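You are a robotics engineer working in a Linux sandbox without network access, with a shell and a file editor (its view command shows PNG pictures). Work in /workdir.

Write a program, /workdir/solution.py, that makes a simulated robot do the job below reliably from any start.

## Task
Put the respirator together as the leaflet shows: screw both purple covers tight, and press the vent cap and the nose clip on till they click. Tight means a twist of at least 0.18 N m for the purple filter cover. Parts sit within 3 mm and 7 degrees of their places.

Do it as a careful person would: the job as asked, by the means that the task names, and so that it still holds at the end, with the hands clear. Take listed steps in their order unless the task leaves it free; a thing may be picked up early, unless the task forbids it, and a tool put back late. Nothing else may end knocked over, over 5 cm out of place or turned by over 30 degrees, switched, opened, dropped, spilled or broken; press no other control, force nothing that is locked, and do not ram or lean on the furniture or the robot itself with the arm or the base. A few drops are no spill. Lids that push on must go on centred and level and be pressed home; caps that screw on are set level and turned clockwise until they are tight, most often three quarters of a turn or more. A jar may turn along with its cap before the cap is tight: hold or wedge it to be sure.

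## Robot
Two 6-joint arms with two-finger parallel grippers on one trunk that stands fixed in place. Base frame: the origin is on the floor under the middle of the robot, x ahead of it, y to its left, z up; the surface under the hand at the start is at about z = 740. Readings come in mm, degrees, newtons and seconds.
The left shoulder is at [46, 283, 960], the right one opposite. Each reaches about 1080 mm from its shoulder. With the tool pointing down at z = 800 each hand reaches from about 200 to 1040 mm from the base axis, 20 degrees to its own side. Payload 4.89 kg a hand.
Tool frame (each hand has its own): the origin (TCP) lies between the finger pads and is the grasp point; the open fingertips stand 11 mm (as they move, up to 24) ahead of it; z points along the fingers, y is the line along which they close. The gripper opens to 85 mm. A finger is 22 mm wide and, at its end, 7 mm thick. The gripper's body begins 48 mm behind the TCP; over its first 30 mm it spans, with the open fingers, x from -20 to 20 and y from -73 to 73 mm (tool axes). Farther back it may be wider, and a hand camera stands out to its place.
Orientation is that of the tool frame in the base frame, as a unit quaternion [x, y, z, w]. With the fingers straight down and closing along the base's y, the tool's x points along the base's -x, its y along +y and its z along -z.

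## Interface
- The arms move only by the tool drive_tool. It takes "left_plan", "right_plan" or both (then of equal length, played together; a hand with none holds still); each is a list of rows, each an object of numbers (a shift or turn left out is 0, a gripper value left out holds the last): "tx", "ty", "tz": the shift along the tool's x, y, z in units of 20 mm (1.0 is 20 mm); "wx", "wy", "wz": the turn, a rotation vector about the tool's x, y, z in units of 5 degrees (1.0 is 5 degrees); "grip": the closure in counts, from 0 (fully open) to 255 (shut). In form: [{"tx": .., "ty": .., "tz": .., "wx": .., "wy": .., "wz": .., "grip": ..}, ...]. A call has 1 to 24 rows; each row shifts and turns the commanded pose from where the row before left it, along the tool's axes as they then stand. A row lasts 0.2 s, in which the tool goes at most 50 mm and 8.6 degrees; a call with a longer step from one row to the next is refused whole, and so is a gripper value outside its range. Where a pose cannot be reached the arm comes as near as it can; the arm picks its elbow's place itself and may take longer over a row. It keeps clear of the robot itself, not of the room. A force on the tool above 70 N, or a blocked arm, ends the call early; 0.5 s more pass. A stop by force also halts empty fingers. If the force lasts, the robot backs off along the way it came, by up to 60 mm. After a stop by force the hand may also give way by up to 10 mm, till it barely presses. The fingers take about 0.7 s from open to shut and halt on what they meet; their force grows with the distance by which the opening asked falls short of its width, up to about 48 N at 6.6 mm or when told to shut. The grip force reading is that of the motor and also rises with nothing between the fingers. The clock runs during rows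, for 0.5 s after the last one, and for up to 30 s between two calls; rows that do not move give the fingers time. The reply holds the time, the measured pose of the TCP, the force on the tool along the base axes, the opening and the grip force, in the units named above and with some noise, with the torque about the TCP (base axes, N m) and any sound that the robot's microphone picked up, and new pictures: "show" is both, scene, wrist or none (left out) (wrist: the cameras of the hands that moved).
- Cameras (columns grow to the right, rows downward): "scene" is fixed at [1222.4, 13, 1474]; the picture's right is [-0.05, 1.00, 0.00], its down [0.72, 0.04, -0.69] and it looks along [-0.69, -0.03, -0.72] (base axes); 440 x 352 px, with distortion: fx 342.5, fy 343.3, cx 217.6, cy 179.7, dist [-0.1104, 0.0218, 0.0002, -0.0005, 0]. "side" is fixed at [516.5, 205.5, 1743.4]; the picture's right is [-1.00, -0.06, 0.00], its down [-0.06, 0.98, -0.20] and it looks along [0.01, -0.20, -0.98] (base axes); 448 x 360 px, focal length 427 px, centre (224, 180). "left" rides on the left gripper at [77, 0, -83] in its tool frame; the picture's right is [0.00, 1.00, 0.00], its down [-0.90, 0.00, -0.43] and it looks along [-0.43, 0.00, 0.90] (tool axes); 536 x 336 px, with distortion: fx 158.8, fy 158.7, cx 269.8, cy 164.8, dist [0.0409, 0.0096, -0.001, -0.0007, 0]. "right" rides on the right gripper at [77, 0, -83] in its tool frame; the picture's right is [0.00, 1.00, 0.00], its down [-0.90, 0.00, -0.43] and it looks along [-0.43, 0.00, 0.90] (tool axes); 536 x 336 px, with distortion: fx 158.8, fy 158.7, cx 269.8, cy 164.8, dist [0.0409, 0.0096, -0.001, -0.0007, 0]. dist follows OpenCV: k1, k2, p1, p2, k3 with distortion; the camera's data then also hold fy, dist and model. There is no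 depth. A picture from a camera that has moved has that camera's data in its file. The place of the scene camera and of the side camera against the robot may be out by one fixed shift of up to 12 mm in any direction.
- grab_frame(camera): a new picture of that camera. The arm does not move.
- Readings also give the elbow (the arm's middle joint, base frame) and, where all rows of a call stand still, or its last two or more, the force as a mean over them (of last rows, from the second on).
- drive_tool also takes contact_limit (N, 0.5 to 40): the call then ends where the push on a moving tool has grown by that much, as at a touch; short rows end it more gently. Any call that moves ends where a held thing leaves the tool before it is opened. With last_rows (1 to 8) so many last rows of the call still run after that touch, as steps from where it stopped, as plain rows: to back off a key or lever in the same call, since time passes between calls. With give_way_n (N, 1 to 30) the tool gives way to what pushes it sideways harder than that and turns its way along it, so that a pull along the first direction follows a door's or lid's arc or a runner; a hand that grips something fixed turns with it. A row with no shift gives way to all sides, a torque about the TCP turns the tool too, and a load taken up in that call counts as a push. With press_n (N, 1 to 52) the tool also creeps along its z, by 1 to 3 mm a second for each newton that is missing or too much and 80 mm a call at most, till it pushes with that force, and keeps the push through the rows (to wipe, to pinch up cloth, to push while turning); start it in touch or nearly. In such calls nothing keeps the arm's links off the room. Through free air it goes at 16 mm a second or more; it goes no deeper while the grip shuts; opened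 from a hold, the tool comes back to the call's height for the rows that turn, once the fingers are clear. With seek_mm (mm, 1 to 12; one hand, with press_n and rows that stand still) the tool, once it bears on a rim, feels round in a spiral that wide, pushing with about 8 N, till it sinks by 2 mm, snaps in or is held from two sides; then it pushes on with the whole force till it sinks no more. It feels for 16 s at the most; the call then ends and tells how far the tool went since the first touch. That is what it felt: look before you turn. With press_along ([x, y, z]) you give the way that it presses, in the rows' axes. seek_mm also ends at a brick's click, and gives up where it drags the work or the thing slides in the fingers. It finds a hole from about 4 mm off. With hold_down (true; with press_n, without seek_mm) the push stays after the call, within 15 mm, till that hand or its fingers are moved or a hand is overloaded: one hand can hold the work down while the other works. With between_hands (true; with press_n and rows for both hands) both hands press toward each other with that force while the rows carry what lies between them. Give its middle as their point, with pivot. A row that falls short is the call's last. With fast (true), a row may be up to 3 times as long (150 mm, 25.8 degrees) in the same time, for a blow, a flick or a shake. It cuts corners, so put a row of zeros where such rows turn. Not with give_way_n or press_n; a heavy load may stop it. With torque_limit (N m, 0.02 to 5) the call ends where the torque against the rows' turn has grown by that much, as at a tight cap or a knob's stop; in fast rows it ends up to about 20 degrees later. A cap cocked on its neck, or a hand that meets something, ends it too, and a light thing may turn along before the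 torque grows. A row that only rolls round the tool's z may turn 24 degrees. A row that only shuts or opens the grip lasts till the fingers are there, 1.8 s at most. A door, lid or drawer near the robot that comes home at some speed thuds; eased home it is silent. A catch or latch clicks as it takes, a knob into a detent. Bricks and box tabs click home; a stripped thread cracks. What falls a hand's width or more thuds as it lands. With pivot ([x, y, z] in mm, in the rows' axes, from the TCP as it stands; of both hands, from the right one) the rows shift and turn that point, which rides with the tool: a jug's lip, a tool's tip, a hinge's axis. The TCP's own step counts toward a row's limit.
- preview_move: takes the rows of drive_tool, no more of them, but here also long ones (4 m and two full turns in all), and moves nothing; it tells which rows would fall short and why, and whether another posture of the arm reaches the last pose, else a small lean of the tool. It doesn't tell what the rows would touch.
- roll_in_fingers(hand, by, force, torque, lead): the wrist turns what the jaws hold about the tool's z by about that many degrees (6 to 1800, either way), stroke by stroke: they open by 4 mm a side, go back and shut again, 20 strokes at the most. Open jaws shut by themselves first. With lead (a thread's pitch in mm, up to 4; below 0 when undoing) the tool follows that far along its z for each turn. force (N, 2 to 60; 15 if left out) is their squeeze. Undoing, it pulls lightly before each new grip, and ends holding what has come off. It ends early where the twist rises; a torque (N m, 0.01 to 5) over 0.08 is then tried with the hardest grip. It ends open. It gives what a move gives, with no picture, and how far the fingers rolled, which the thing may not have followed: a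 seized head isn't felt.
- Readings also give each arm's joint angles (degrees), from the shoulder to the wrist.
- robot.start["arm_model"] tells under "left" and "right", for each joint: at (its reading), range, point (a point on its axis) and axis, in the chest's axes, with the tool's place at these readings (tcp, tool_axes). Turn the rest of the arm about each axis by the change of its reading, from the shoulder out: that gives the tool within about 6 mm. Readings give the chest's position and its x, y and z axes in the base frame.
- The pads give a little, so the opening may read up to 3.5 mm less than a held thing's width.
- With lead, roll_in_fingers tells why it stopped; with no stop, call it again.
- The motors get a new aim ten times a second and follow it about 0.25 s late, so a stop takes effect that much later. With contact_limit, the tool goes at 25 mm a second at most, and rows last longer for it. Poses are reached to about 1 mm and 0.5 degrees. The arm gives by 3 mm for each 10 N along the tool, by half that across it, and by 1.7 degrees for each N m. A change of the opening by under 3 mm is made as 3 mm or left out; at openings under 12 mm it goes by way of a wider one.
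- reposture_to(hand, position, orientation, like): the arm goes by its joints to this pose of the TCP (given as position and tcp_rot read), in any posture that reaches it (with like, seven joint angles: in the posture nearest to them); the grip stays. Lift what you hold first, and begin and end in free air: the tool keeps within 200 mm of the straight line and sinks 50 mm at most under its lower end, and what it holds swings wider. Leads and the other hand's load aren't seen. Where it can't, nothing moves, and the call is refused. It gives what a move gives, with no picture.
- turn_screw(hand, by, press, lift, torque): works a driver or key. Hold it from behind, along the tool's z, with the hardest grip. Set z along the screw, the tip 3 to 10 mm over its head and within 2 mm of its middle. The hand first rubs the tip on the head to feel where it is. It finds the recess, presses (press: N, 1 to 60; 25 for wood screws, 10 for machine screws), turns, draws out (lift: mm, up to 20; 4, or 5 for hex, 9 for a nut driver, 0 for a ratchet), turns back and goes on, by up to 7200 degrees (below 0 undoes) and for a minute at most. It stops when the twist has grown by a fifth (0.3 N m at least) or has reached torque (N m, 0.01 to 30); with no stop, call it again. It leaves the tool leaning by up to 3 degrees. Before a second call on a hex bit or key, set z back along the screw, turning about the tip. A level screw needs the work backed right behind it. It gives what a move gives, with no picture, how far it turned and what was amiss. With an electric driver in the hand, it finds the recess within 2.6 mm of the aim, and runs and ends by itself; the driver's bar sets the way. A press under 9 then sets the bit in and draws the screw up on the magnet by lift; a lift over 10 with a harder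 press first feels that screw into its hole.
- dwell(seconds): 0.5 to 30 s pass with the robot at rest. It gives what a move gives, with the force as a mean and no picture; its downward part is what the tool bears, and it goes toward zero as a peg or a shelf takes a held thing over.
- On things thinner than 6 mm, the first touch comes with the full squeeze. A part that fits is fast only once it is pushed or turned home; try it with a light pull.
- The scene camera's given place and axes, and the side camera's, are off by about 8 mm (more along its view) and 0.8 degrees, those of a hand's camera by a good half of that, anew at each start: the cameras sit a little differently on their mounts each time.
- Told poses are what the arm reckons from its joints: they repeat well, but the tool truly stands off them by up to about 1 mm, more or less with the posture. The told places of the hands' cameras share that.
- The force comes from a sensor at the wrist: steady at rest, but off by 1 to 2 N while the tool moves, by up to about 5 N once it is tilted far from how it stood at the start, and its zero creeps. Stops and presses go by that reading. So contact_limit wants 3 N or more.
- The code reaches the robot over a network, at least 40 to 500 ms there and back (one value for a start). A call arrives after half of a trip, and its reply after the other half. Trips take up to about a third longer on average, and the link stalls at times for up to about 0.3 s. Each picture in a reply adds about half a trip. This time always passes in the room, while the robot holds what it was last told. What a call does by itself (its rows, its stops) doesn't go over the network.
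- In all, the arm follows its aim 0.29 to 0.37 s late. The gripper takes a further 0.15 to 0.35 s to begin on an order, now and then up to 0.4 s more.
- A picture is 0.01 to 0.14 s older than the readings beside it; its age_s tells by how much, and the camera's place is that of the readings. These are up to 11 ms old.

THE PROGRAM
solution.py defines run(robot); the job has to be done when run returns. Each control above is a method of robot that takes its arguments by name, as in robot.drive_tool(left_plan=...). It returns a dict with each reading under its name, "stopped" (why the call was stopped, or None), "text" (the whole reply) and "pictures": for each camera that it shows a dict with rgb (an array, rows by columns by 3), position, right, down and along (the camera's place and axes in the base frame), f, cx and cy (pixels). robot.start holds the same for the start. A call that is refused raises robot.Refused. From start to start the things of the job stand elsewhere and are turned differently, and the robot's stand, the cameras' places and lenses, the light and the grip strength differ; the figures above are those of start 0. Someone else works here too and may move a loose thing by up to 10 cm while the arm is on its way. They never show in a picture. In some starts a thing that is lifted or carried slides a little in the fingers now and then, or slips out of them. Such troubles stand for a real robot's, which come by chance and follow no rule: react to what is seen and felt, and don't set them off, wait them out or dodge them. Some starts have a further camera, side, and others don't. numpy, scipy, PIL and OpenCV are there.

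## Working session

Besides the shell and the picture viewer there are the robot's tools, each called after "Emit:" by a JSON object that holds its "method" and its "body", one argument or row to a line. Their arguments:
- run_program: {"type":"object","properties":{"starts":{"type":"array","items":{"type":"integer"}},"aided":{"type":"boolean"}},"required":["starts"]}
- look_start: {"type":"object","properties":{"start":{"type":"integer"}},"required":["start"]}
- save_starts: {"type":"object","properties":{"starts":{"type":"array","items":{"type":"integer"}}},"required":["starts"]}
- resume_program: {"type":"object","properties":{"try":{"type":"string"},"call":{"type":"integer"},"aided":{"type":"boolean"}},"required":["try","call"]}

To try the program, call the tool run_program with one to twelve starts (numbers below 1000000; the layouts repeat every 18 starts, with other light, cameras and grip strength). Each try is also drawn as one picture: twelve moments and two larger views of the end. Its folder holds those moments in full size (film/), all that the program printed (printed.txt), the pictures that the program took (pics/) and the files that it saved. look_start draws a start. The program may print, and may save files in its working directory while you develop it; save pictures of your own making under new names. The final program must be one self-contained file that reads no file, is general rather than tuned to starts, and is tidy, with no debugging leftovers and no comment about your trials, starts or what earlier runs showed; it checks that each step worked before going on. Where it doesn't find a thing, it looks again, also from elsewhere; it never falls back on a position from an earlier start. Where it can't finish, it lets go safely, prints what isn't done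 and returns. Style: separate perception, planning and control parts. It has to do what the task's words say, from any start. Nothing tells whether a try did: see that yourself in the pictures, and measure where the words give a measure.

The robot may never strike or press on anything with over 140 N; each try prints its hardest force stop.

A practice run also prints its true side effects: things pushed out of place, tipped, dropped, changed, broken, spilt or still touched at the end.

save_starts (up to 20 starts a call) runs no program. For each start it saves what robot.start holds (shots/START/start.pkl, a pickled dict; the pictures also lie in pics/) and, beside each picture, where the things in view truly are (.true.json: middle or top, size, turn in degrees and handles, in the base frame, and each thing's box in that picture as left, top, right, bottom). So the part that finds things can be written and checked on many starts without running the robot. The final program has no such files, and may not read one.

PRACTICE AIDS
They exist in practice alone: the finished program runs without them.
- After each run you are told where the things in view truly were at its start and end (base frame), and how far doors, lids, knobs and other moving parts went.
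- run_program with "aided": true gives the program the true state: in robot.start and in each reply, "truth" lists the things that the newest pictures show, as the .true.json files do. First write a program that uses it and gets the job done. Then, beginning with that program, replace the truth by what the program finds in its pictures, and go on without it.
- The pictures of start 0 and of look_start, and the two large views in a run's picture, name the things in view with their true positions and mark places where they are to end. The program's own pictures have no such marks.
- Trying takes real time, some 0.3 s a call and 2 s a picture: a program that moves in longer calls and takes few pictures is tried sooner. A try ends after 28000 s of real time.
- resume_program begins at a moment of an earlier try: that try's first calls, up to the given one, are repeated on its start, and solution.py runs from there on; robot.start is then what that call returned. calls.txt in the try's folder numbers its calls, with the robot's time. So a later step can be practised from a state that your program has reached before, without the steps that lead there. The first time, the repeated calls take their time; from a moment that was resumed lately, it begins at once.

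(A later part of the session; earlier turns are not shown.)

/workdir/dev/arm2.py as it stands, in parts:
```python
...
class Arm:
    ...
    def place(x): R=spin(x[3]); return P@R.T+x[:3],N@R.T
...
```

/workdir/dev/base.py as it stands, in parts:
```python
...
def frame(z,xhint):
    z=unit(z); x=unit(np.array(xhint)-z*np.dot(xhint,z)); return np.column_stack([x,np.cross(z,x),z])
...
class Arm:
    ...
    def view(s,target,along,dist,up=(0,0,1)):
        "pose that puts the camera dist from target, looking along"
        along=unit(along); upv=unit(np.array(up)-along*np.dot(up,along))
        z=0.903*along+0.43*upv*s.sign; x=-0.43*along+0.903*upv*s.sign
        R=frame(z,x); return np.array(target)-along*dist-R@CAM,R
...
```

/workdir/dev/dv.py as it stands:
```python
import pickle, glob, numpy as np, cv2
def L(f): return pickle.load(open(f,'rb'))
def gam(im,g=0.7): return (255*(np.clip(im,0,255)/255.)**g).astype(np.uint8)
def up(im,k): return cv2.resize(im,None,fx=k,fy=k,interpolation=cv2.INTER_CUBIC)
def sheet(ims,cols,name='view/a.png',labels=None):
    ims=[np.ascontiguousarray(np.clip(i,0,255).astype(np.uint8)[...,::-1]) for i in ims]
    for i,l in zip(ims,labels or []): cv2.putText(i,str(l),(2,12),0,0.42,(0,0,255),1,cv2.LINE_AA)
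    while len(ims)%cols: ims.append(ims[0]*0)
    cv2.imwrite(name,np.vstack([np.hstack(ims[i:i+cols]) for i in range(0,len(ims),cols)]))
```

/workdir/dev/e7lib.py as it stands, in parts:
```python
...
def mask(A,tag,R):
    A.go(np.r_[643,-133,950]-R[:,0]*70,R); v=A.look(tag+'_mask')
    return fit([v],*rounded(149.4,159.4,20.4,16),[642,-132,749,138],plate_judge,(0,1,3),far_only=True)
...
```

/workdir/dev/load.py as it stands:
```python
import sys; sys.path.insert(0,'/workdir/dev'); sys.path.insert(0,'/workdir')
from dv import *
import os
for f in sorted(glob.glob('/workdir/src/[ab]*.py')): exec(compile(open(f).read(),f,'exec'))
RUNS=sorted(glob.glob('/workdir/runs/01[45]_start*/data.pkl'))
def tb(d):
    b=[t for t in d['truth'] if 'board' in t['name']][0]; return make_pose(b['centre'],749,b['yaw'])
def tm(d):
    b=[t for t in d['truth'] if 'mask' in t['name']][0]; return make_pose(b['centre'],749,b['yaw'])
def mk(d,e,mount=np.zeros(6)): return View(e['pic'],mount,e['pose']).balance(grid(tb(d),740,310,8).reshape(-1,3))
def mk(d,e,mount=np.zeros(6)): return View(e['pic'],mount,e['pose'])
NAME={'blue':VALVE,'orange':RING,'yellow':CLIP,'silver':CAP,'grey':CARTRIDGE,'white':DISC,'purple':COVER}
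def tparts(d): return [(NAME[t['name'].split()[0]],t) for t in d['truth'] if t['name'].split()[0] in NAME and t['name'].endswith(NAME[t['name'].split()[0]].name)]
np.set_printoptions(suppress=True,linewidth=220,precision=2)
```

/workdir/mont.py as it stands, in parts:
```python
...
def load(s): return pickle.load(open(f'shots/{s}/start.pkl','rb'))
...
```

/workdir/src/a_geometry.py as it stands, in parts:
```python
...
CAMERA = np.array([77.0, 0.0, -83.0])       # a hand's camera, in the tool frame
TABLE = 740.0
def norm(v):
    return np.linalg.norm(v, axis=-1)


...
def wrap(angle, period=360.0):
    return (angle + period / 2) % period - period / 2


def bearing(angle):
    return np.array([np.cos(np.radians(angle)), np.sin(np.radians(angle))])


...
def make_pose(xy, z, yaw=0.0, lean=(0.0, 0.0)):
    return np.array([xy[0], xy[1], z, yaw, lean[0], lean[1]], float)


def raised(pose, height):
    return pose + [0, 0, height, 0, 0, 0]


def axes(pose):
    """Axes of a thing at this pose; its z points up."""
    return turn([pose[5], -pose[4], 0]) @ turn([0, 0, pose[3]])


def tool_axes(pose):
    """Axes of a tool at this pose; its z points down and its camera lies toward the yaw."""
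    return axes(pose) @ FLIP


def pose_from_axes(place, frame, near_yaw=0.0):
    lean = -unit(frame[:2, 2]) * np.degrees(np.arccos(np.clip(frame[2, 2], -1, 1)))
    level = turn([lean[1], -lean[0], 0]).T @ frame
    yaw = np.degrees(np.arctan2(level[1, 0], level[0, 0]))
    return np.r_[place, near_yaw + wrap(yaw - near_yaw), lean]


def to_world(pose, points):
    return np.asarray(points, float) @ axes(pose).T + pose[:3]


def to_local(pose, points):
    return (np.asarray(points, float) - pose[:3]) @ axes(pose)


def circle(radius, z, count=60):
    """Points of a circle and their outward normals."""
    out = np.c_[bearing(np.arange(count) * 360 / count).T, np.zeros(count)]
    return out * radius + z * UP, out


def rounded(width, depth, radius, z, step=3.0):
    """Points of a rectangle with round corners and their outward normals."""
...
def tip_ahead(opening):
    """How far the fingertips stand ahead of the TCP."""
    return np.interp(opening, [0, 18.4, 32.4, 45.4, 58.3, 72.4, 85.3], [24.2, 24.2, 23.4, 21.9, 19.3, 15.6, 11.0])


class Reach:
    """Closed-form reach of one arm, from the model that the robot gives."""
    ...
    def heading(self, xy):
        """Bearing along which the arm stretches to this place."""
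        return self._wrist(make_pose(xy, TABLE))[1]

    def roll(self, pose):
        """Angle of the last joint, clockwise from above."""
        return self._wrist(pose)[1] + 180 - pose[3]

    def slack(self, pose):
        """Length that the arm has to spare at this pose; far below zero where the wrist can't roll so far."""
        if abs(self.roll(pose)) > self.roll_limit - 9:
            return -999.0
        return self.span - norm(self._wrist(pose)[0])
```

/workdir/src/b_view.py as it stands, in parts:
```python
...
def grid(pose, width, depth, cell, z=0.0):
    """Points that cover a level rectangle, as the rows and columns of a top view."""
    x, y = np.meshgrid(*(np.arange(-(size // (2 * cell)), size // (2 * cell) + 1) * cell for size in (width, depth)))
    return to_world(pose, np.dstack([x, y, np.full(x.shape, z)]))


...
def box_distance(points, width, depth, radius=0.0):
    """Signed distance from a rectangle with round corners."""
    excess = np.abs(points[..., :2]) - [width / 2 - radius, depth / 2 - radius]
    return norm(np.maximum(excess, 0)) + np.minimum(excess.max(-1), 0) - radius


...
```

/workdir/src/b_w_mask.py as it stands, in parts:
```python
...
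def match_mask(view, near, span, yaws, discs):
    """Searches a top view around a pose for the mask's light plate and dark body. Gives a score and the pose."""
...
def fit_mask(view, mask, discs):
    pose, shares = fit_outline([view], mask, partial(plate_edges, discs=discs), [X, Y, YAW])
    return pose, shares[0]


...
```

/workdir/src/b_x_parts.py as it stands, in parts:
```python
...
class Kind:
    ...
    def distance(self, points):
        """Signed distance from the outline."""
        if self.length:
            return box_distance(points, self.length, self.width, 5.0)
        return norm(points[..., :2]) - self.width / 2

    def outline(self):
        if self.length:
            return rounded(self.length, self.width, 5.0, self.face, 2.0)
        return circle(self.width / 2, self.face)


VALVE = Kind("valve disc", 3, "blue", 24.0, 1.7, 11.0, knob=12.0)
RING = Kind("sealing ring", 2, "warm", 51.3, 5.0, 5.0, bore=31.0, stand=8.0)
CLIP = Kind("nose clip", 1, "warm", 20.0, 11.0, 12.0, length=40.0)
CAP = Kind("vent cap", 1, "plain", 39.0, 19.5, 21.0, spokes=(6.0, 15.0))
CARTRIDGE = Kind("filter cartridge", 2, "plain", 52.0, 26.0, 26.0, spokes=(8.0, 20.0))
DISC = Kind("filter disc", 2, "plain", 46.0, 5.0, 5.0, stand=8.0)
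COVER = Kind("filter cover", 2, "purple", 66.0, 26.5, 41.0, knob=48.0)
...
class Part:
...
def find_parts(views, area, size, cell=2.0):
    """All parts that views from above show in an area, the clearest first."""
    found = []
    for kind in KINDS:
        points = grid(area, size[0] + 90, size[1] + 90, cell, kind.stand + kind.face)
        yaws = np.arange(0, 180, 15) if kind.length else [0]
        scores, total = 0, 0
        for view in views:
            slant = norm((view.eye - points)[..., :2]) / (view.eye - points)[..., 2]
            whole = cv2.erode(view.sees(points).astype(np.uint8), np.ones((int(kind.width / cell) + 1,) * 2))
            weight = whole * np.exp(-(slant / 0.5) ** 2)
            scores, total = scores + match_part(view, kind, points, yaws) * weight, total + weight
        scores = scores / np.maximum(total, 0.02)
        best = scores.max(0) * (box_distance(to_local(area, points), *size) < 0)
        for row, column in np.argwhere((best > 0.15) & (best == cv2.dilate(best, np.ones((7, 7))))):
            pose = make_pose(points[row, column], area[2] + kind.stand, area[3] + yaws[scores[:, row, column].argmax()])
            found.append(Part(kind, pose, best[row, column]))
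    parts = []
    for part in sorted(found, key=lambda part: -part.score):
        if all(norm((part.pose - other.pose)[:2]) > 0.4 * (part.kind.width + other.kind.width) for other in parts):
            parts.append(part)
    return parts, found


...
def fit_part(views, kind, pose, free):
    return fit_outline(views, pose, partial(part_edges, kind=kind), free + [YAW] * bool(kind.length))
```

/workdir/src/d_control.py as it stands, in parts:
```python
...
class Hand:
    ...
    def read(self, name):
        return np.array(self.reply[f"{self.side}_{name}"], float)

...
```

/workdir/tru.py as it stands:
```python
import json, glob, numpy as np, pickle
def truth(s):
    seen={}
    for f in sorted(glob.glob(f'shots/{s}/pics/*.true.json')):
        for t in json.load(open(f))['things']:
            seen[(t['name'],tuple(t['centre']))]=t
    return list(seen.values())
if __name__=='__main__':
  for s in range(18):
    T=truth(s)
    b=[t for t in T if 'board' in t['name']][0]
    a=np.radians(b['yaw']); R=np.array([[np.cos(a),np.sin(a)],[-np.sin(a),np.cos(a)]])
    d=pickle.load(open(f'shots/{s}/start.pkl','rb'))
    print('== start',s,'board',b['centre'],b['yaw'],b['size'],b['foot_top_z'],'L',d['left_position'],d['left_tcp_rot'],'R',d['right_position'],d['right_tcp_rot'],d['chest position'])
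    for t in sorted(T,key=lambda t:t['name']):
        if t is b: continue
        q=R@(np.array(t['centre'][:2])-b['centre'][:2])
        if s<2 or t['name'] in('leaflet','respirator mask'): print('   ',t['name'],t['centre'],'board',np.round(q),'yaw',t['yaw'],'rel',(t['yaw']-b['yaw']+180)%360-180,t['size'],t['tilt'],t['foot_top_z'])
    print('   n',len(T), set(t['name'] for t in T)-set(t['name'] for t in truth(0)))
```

```bash
cd /workdir; python3 - <<'E'
s=open('src/a_geometry.py').read()
s=s.replace('''def circle(radius''','''def compose(pose, local):
    """A pose that is given in the frame of another."""
    return pose_from_axes(to_world(pose, local[:3]), axes(pose) @ axes(local), pose[3] + local[3])


def relative(pose, other):
    """The other pose in the frame of this one."""
    return pose_from_axes(to_local(pose, other[:3]), axes(pose).T @ axes(other), other[3] - pose[3])


def turned_to(pose, yaw):
    return np.r_[pose[:3], yaw, pose[4:]]


def circle(radius''')
s=s.replace('''    def slack(self, pose):''','''    def yaws(self, xy, through, step):
        """The yaws, `step` apart and passing through a given one, that the wrist's range holds at this place."""
        middle = self.heading(xy) + 180
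        return middle + wrap(through + np.arange(0, 360, step) - middle)

    def slack(self, pose):''')
open('src/a_geometry.py','w').write(s)
s=open('src/b_x_parts.py').read()
s=s.replace("    return parts, found\n","    return parts\n")
s=s.replace("best > 0.15","best > 0.2")
open('src/b_x_parts.py','w').write(s)
E
cat > src/b_y_scene.py <<'E'


def measure_part(views, part, floor):
    """Fits a loose part to close views. It lies level on the board or its rails unless the views clearly disagree."""
    kind = part.kind
    fits = [fit_part(views, kind, make_pose(part.pose, floor + height, part.pose[3]), [X, Y]) for height in {0.0, kind.stand}]
    pose, shares = max(fits, key=lambda fit: fit[1].mean())
    if len(views) > 1:
        leans = [part.pose[4:]] + [30 * bearing(angle) for angle in range(0, 360, 90) if shares.min() < 0.7]
        free, free_shares = max((fit_part(views, kind, np.r_[part.pose[:4], lean], [X, Y, Z, LEAN_X, LEAN_Y]) for lean in leans),
                                key=lambda fit: fit[1].mean())
        if norm(free[4:]) > 12 or abs(free[2] - pose[2]) > 4:
            pose, shares = free, free_shares
    return pose, shares.min()


class Scene:
    """What is known of the board, the mask and the parts."""

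    def __init__(self, board):
        self.board, self.mask = board, None
        self.parts, self.rails = [], []
        self.discs = list(MASK_BODY)        # the mask with what is fitted to it

    @property
    def floor(self):
        return self.board[2]

    def note_parts(self, views, area, size, forget):
        """Enters the parts that these views show in an area, and drops others within `forget` of its middle."""
        found = [part for part in find_parts(views, area, size)
                 if box_distance(to_local(self.mask, part.pose[:3]), *PLATE) > 0
                 and box_distance(to_local(self.board, part.pose[:3]), *BOARD) < 40]
        self.parts = found + [old for old in self.parts if norm((old.pose - area)[:2]) > forget
                              and all(norm((old.pose - new.pose)[:2]) > 20 for new in found)]

    def note_mask(self, view):
        """Follows the mask; tells whether this view shows it well enough to aim by."""
        for yaws in (np.arange(-8, 9, 4), np.arange(-60, 61, 4)):
            rough = match_mask(view, self.mask, 130, self.mask[3] + yaws, self.discs)[1]
            pose, share = fit_mask(view, rough, self.discs)
            if share > 0.2:
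                self.mask = pose
                return norm((pose[:3] - view.eye)[:2]) < 45
        return False

    def note_fitted(self, step):
        self.discs += [(*step.xy, step.foot + z, step.kind.radius) for z in (0, step.kind.face)]
        if step.kind.knob:
            self.discs.append((*step.xy, step.foot + step.kind.height, step.kind.knob / 2))
E
cat > src/c_planning.py <<'E'


# ======================================================================================
# Planning
# ======================================================================================

TRAVEL = 170.0                              # height of a travelling TCP over the board
HOVER = 50.0                                # length of the straight way to and from a grasp or a seat
SPARE = 8.0                                 # reach that an arm is to keep in hand


@dataclass(frozen=True)
class Handling:
    """How a kind of part is held: openings of the fingers, and how high over its foot their tips stand."""
    wide: float
    shut: float
    holding: float
    loose: float
    tips: float
    tamp: float                             # opening with which the fingertips press it home
    forces: tuple                           # pushes to try on it, in this order
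    clicks: bool = False


HANDLING = {
    VALVE: Handling(19.0, 9.0, 12.0, 20.0, 2.2, 0.0, (6, 12)),
    RING: Handling(64.0, 42.0, 42.0, 58.0, -1.5, 27.0, (6, 12)),
    CLIP: Handling(34.0, 16.0, 20.0, 29.0, 3.0, 0.0, (20, 35, 45, 52), clicks=True),
    CAP: Handling(54.0, 35.5, 39.0, 48.0, 10.0, 0.0, (20, 35, 45, 52), clicks=True),
    CARTRIDGE: Handling(68.0, 48.5, 52.0, 61.0, 15.0, 0.0, (20, 35, 50)),
    DISC: Handling(60.0, 43.0, 46.0, 55.0, 1.5, 15.0, (5,)),
    COVER: Handling(82.0, 61.0, 66.0, 76.0, 15.0, 0.0, (5,)),
}


@dataclass(frozen=True)
class Step:
    """A part's place on the mask. Its foot is set down at the height `rest`, and is home at `foot`."""
    kind: Kind
    where: str
    xy: tuple
    rest: float
    foot: float

    def seat(self, mask, height):
        return compose(mask, make_pose(self.xy, height))


def in_cups(kind, rest, foot):
    return [Step(kind, f"{name} cup", cup, rest, foot) for name, cup in zip(("first", "second"), CUPS)]


STEPS = (in_cups(VALVE, 68.0, 68.0) + [Step(VALVE, "vent", VENT, 70.0, 70.0)] + in_cups(RING, 81.5, 68.0)
         + [Step(CLIP, "nose", NOSE, 63.0, 62.0), Step(CAP, "vent", VENT, 65.0, 64.0)]
         + in_cups(CARTRIDGE, 76.5, 73.0) + in_cups(DISC, 97.5, 97.0) + in_cups(COVER, 80.0, 74.0))


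def hand_hull(opening):
    """Points on the outside of a gripper and its camera, in the tool frame."""
    points = [(x, y, z) for x, y, z in np.array([[20, 73, -48], [45, 60, -80]])]
    for back in (0, 7, 14, 24, 34, 44, 54):
        thick, half = 7 + 0.65 * np.clip(back - 14, 0, 40), 11 + 0.4 * max(back - 25, 0)
        points += [(half, opening / 2 + y, tip_ahead(opening) - back) for y in (0, thick)]
    points = np.vstack([np.array(points) * [x, y, 1] for x in (-1, 0, 1) for y in (-1, 1)])
    return np.vstack([points] + [CAMERA + [x, y, 15] for x in (-25, 0, 25) for y in (-45, -15, 15, 45)])


def clearance(scene, tool, opening, skip=None):
    """Room between a hand and the mask, the loose parts, and the leaflet that slopes up behind the board."""
    points = hand_hull(opening) @ tool_axes(tool).T + tool[:3]
    on_board = to_local(scene.board, points)
    room = [np.maximum((BOARD[1] / 2 - 5 - on_board[:, 1]) * 0.82 + on_board[:, 2] * 0.57, on_board[:, 2] - 270)]
    if scene.mask is not None:
        local = to_local(scene.mask, points)
        room.append(np.maximum(box_distance(local, *PLATE), local[:, 2] - PLATE_HEIGHT))
        room += [np.maximum(norm(local[:, :2] - (x, y)) - radius, local[:, 2] - z) for x, y, z, radius in scene.discs]
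    for part in scene.parts:
        if part is not skip:
            local = to_local(part.pose, points)
            room.append(np.maximum(part.kind.distance(local), local[:, 2] - part.kind.height))
    return np.min(room)


def plan_view(scene, reach, point, height, yaw, slant=0.0):
    """A pose that puts the camera straight over a point, with about this yaw, or None."""
    options = []
    for option in reach.yaws(point, yaw, 15):
        for lean in range(0, 36, 4):
            pose = make_pose((0, 0), 0, option, lean * bearing(reach.heading(point)) + slant * bearing(option))
            pose[:3] = np.r_[point[:2], scene.floor + height] - tool_axes(pose) @ CAMERA + np.r_[10 * bearing(option), 0]
            if reach.slack(pose) > SPARE and pose[4:] @ bearing(option) > -3:
                options.append((abs(wrap(option - yaw)) / 30 + lean / 6, pose))
                break
    options.sort(key=lambda option: option[0])
    return next((pose for _, pose in options if clearance(scene, pose, 85) > 25), None)


def hover(tool, part):
    """Where a hand waits over a part or a seat."""
    return tool + np.r_[HOVER * axes(part)[:, 2], 0, 0, 0]


def workable(reach, tool, part):
    return min(reach.slack(tool), reach.slack(hover(tool, part))) > SPARE


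def plan_hold(kind, foot, lean):
    """The tool's pose in the frame of a part, when it leans about the line along which the fingers close."""
    handling = HANDLING[kind]
    tips = max(handling.tips, 0.7 - max(foot, 0)) + 11 * np.sin(np.radians(abs(lean)))
    hold = make_pose((0, 0), tips, 0, (lean, 0))
    return hold + np.r_[axes(hold)[:, 2] * tip_ahead(handling.holding), 0, 0, 0]


def plan_grasp(scene, reach, part, yaw):
    """The tool's pose and its hold on a part, with much room, little lean and about this yaw, or None."""
    kind, best, found = part.kind, -np.inf, None
    uphill = np.degrees(np.arctan2(part.pose[5], part.pose[4])) if norm(part.pose[4:]) else None
    yaws = (reach.yaws(part.pose, part.pose[3], 180) if kind.length else
            reach.yaws(part.pose, uphill, 180) if uphill is not None else reach.yaws(part.pose, 0, 10))
    for option in yaws:
        outward = np.sign(bearing(option) @ bearing(reach.heading(part.pose)))
        for lean in range(0, 41, 4):
            hold = plan_hold(kind, part.pose[2] - scene.floor, lean * outward)
            tool = compose(turned_to(part.pose, option), hold)
            if workable(reach, tool, part.pose):
                room = min(clearance(scene, tool, HANDLING[kind].wide, part), 8)
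                worth = room + 3 * min(room - 1, 0) - lean / 2 - 4 * (lean > 0) - abs(option - yaw) / 180
                if worth > best and room > -3:
                    best, found = worth, (tool, hold)
                break
    return found


def plan_setting(scene, reach, kind, place, hold, yaw, any_yaw=False):
    """The tool's pose that brings a held part to a place, with much room and about this yaw, or None."""
    options = []
    for option in reach.yaws(place, place[3], 180 if kind.length and not any_yaw else 15):
        tool = compose(turned_to(place, option), hold)
        if workable(reach, tool, place):
            options.append((min(clearance(scene, tool, HANDLING[kind].loose), 5) - abs(option - yaw) / 180, tool))
    return max(options, key=lambda option: option[0])[1] if options else None


def plan_free_spot(scene, kind, reaches):
    """A place on the board with much room around it, that all these arms reach with ease."""
    points = grid(scene.board, *BOARD, 10.0).reshape(-1, 3)
    room = [-box_distance(to_local(scene.board, points), *BOARD), box_distance(to_local(scene.mask, points), *PLATE) - 25]
    room += [norm((points - part.pose[:3])[:, :2]) - part.kind.radius for part in scene.parts]
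    room += [norm(points[:, :2] - rail) - 28 for rail in scene.rails]
    room = np.min(room, axis=0)
    for index in np.argsort(-room):
        above = make_pose(points[index], scene.floor + TRAVEL)
        if all(reach.slack(turned_to(above, reach.heading(above) + 180)) > 3 * SPARE for reach in reaches):
            return make_pose(above, scene.floor) if room[index] > kind.radius + 5 else None
    return None


def plan_route(scene, reach, start, goal):
    """Poses that lead up, across and down; the high ones are drawn in as far as the arm needs."""
    def high(pose):
        pose = raised(pose, max(scene.floor + TRAVEL - pose[2], 0))
        inward = np.r_[-bearing(reach.heading(pose)), 0, 0, 0, 0]
        return next((pose + inward * k for k in range(0, 120, 5) if reach.slack(pose + inward * k) > SPARE), pose)

    if norm((goal - start)[:3]) < 20 and norm((goal - start)[3:]) < 15:
        return [goal]
    return [high(start), high(goal), goal]


def plan_parking(reach):
    """A pose beside the shoulder, out of the other arm's way."""
    return make_pose(reach.base[:2] + [375, 200 * np.sign(reach.base[1])], TABLE + 340, 180)
E
python3 - <<'E'
exec(open('/workdir/dev/load.py').read().replace('[ab]*','[abc]*'))
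d=L(RUNS[0]); 
for s in('left','right'): R=Reach(d['start'],s); print(R.base,R.span,R.tool,R.link,R.offset,R.roll_limit,plan_parking(R))
E
sed -i 's/\[ab\]\*/[abc]*/' dev/load.py
cat > dev/t_plan.py <<'E'
exec(open('dev/load.py').read())
from tru import truth
import time
for s in range(18):
    st=L(f'shots/{s}/start.pkl'); d=dict(truth=truth(s)); sc=Scene(tb(d)); sc.mask=tm(d); R={k:Reach(st,k) for k in('left','right')}; t0=time.time()
    sc.parts=[Part(k,make_pose(t['centre'],t['foot_top_z'][0] if t['tilt']<10 else 747,t['yaw'],(t['tilt']*bearing(-45)) if t['tilt']>10 else (0,0))) for k,t in tparts(d)]; sc.rails=[p.pose[:2] for p in sc.parts if p.kind.stand]
    out=[]
    for p in sc.parts:
        g={k:plan_grasp(sc,r,p,180) for k,r in R.items()}; step=[x for x in STEPS if x.kind is p.kind]
        ok=[k for k in g if g[k] and not g[k][1][4] and all(plan_setting(sc,R[k],p.kind,x.seat(sc.mask,x.rest),g[k][1],180) is not None for x in step)]
        if ok: 
            c=clearance(sc,g[ok[-1]][0],HANDLING[p.kind].wide,p)
            if c<6: out.append(f'{p.kind.name} room {c:.0f}')
            if norm(p.pose[4:]): out.append(f'tilted {ok} {g[ok[-1]][0].round()}')
        else: out.append(f'FERRY {p.kind.name} {p.pose[:2]} '+str({k:(int(round(v[1][4])),int(clearance(sc,v[0],HANDLING[p.kind].wide,p)),int(R[k].roll(v[0]))) for k,v in g.items() if v}))
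    sp=plan_free_spot(sc,COVER,R.values())
    print(s,len(sc.parts),out,sp if sp is None else to_local(sc.board,sp[:3])[:2].round(),round(time.time()-t0,1))
E
python3 dev/t_plan.py
```

```text
[ 59.9 420.1 960.1] 817.0776083893069 241.9616200000001 100.01249000000004 -134.01418 175.0 [ 434.9  620.1 1080.   180.     0.     0. ]
[  59.9 -419.9  960.1] 816.9955462983553 242.04645 99.98971999999998 134.03535 175.0 [ 434.9 -619.9 1080.   180.     0.     0. ]
0 13 [] [ -60. -100.] 3.7
1 13 ["FERRY valve disc [895.  31.] {'left': (-4, 9, 13), 'right': (12, 9, 137)}", "tilted ['left', 'right'] [443. -47. 768. 135.  26. -26.]", "FERRY vent cap [1018.   54.] {'left': (-28, 7, 18)}"] [220.  80.] 3.7
2 13 ["FERRY vent cap [985. 148.] {'left': (-12, 25, -8)}"] [210.  40.] 3.8
3 13 [] [170.  10.] 3.8
4 13 ["FERRY vent cap [928.  63.] {'left': (-8, 8, -14), 'right': (-20, 9, 12)}"] [-170.   10.] 3.7
5 13 ["FERRY filter cover [932. 105.] {'left': (-4, 26, -11), 'right': (-28, 21, 15)}"] [  60. -100.] 3.7
6 13 ["FERRY filter cover [972.  90.] {'left': (-16, 13, 19), 'right': (40, 0, -165)}"] [200.  40.] 4.5
7 13 [] [180.  30.] 4.2
8 13 ["tilted ['left', 'right'] [479.  -4. 765. 135.  33. -33.]"] [290.  60.] 3.8
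9 13 ["FERRY filter disc [851. 104.] {'left': (0, 13, -12), 'right': (-8, 14, -4)}", "FERRY filter cover [977.  10.] {'left': (-24, 29, -7), 'right': (-24, 26, -2)}"] [  30. -110.] 4.1
10 13 ['valve disc room 2', "tilted ['left', 'right'] [554. 136. 769. 135.  25. -25.]", "FERRY filter cover [983. 170.] {'left': (-12, 36, -7)}"] [ 320. -100.] 4.1
11 13 ['valve disc room 2', "FERRY filter cover [907.  60.] {'left': (-4, 27, -14), 'right': (-16, 9, -19)}"] [310.  20.] 3.7
12 13 ["FERRY valve disc [904. -22.] {'left': (-12, 12, -10), 'right': (-8, 12, 17)}", "FERRY vent cap [964.  96.] {'left': (-12, 48, -12), 'right': (-32, 22, 2)}", 'FERRY nose clip [ 590. -371.] {}'] [300.  40.] 3.9
13 13 ["FERRY filter cover [945. 197.] {'left': (-4, 11, 34)}"] [270. 110.] 4.3
14 13 ["tilted ['left', 'right'] [459. -31. 770. 135.  20. -20.]", "FERRY filter cover [955. 133.] {'left': (-8, 71, -9), 'right': (-40, 8, 5)}", 'nose clip room -1'] [190.  70.] 3.4
15 13 [] [300.  30.] 3.8
16 13 ["FERRY filter cover [984.  52.] {'left': (-20, 15, -4), 'right': (-32, 7, 0)}"] [310.  20.] 2.9
17 13 ["FERRY filter cover [945. 112.] {'left': (-8, 23, -11), 'right': (-32, 17, 4)}"] [  50. -110.] 3.8
```

```bash
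cd /workdir; sed -i 's/\[375, 200 \* np.sign/[360, 60 * np.sign/' src/c_planning.py; cat > dev/t_lay.py <<'E'
exec(open('dev/load.py').read())
from tru import truth
ims=[]
for s in range(18):
    d=dict(truth=truth(s)); B=tb(d); im=np.full((230,420,3),255,np.uint8); f=lambda p:tuple((to_local(B,np.r_[p[:2],749])[:2]*[.5,-.5]+[210,125]).round().astype(int).tolist())
    cv2.rectangle(im,(20,43),(400,207),(120,200,200),1); M=tm(d)
    cv2.polylines(im,[np.array([f(p) for p in to_world(M,PLATE_OUTLINE[0])])],True,(0,0,0))
    for x,y,z,r in MASK_BODY[4:]: cv2.circle(im,f(to_world(M,[x,y,0])),int(r/2),(90,90,90),1)
    for k,t in tparts(d):
        col={VALVE:(0,100,255),RING:(255,128,0),CLIP:(200,200,0),CAP:(160,160,160),CARTRIDGE:(80,80,80),DISC:(210,210,210),COVER:(160,0,200)}[k]
        cv2.fillPoly(im,[np.array([f(p) for p in to_world(make_pose(t['centre'],749,t['yaw']),k.outline()[0])])],col)
    t=[t for t in d['truth'] if t['name']=='leaflet'][0]
    cv2.polylines(im,[np.array([f(p) for p in to_world(make_pose(t['centre'],749,t['yaw']),rounded(*t['size'][:2],1,0)[0])])],True,(255,0,0))
    ims.append(im)
sheet(ims,3,labels=list(range(18)))
E
python3 dev/t_lay.py
```

```text
Traceback (most recent call last):
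  File "/workdir/dev/t_lay.py", line 12, in <module>
    t=[t for t in d['truth'] if t['name']=='leaflet'][0]
      ~~~~~~~~~~~~~~~~~~~~~~~~~~~~~~~~~~~~~~~~~~~~~~~^^^
IndexError: list index out of range
```

View /workdir/view/a.png

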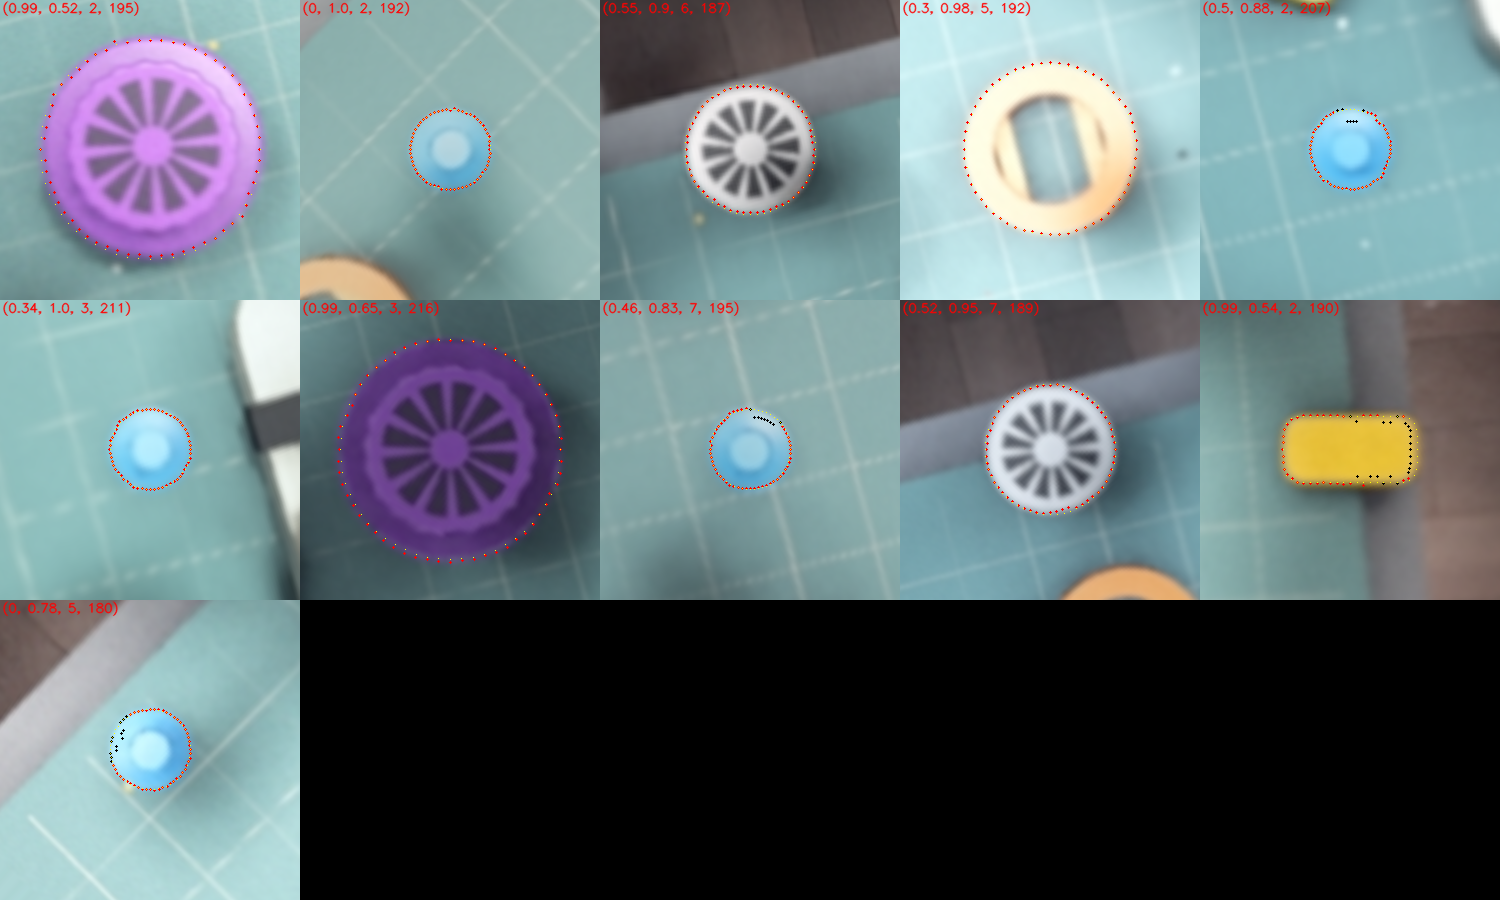

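```bash
cd /workdir; python3 - <<'E'
s=open('dev/t_lay.py').read()
s=s.replace("""    t=[t for t in d['truth'] if t['name']=='leaflet'][0]
    cv2""","""    for t in [t for t in d['truth'] if t['name']=='leaflet']: cv2""")
open('dev/t_lay.py','w').write(s)
E
python3 dev/t_lay.py
```

```text
(no output)
```

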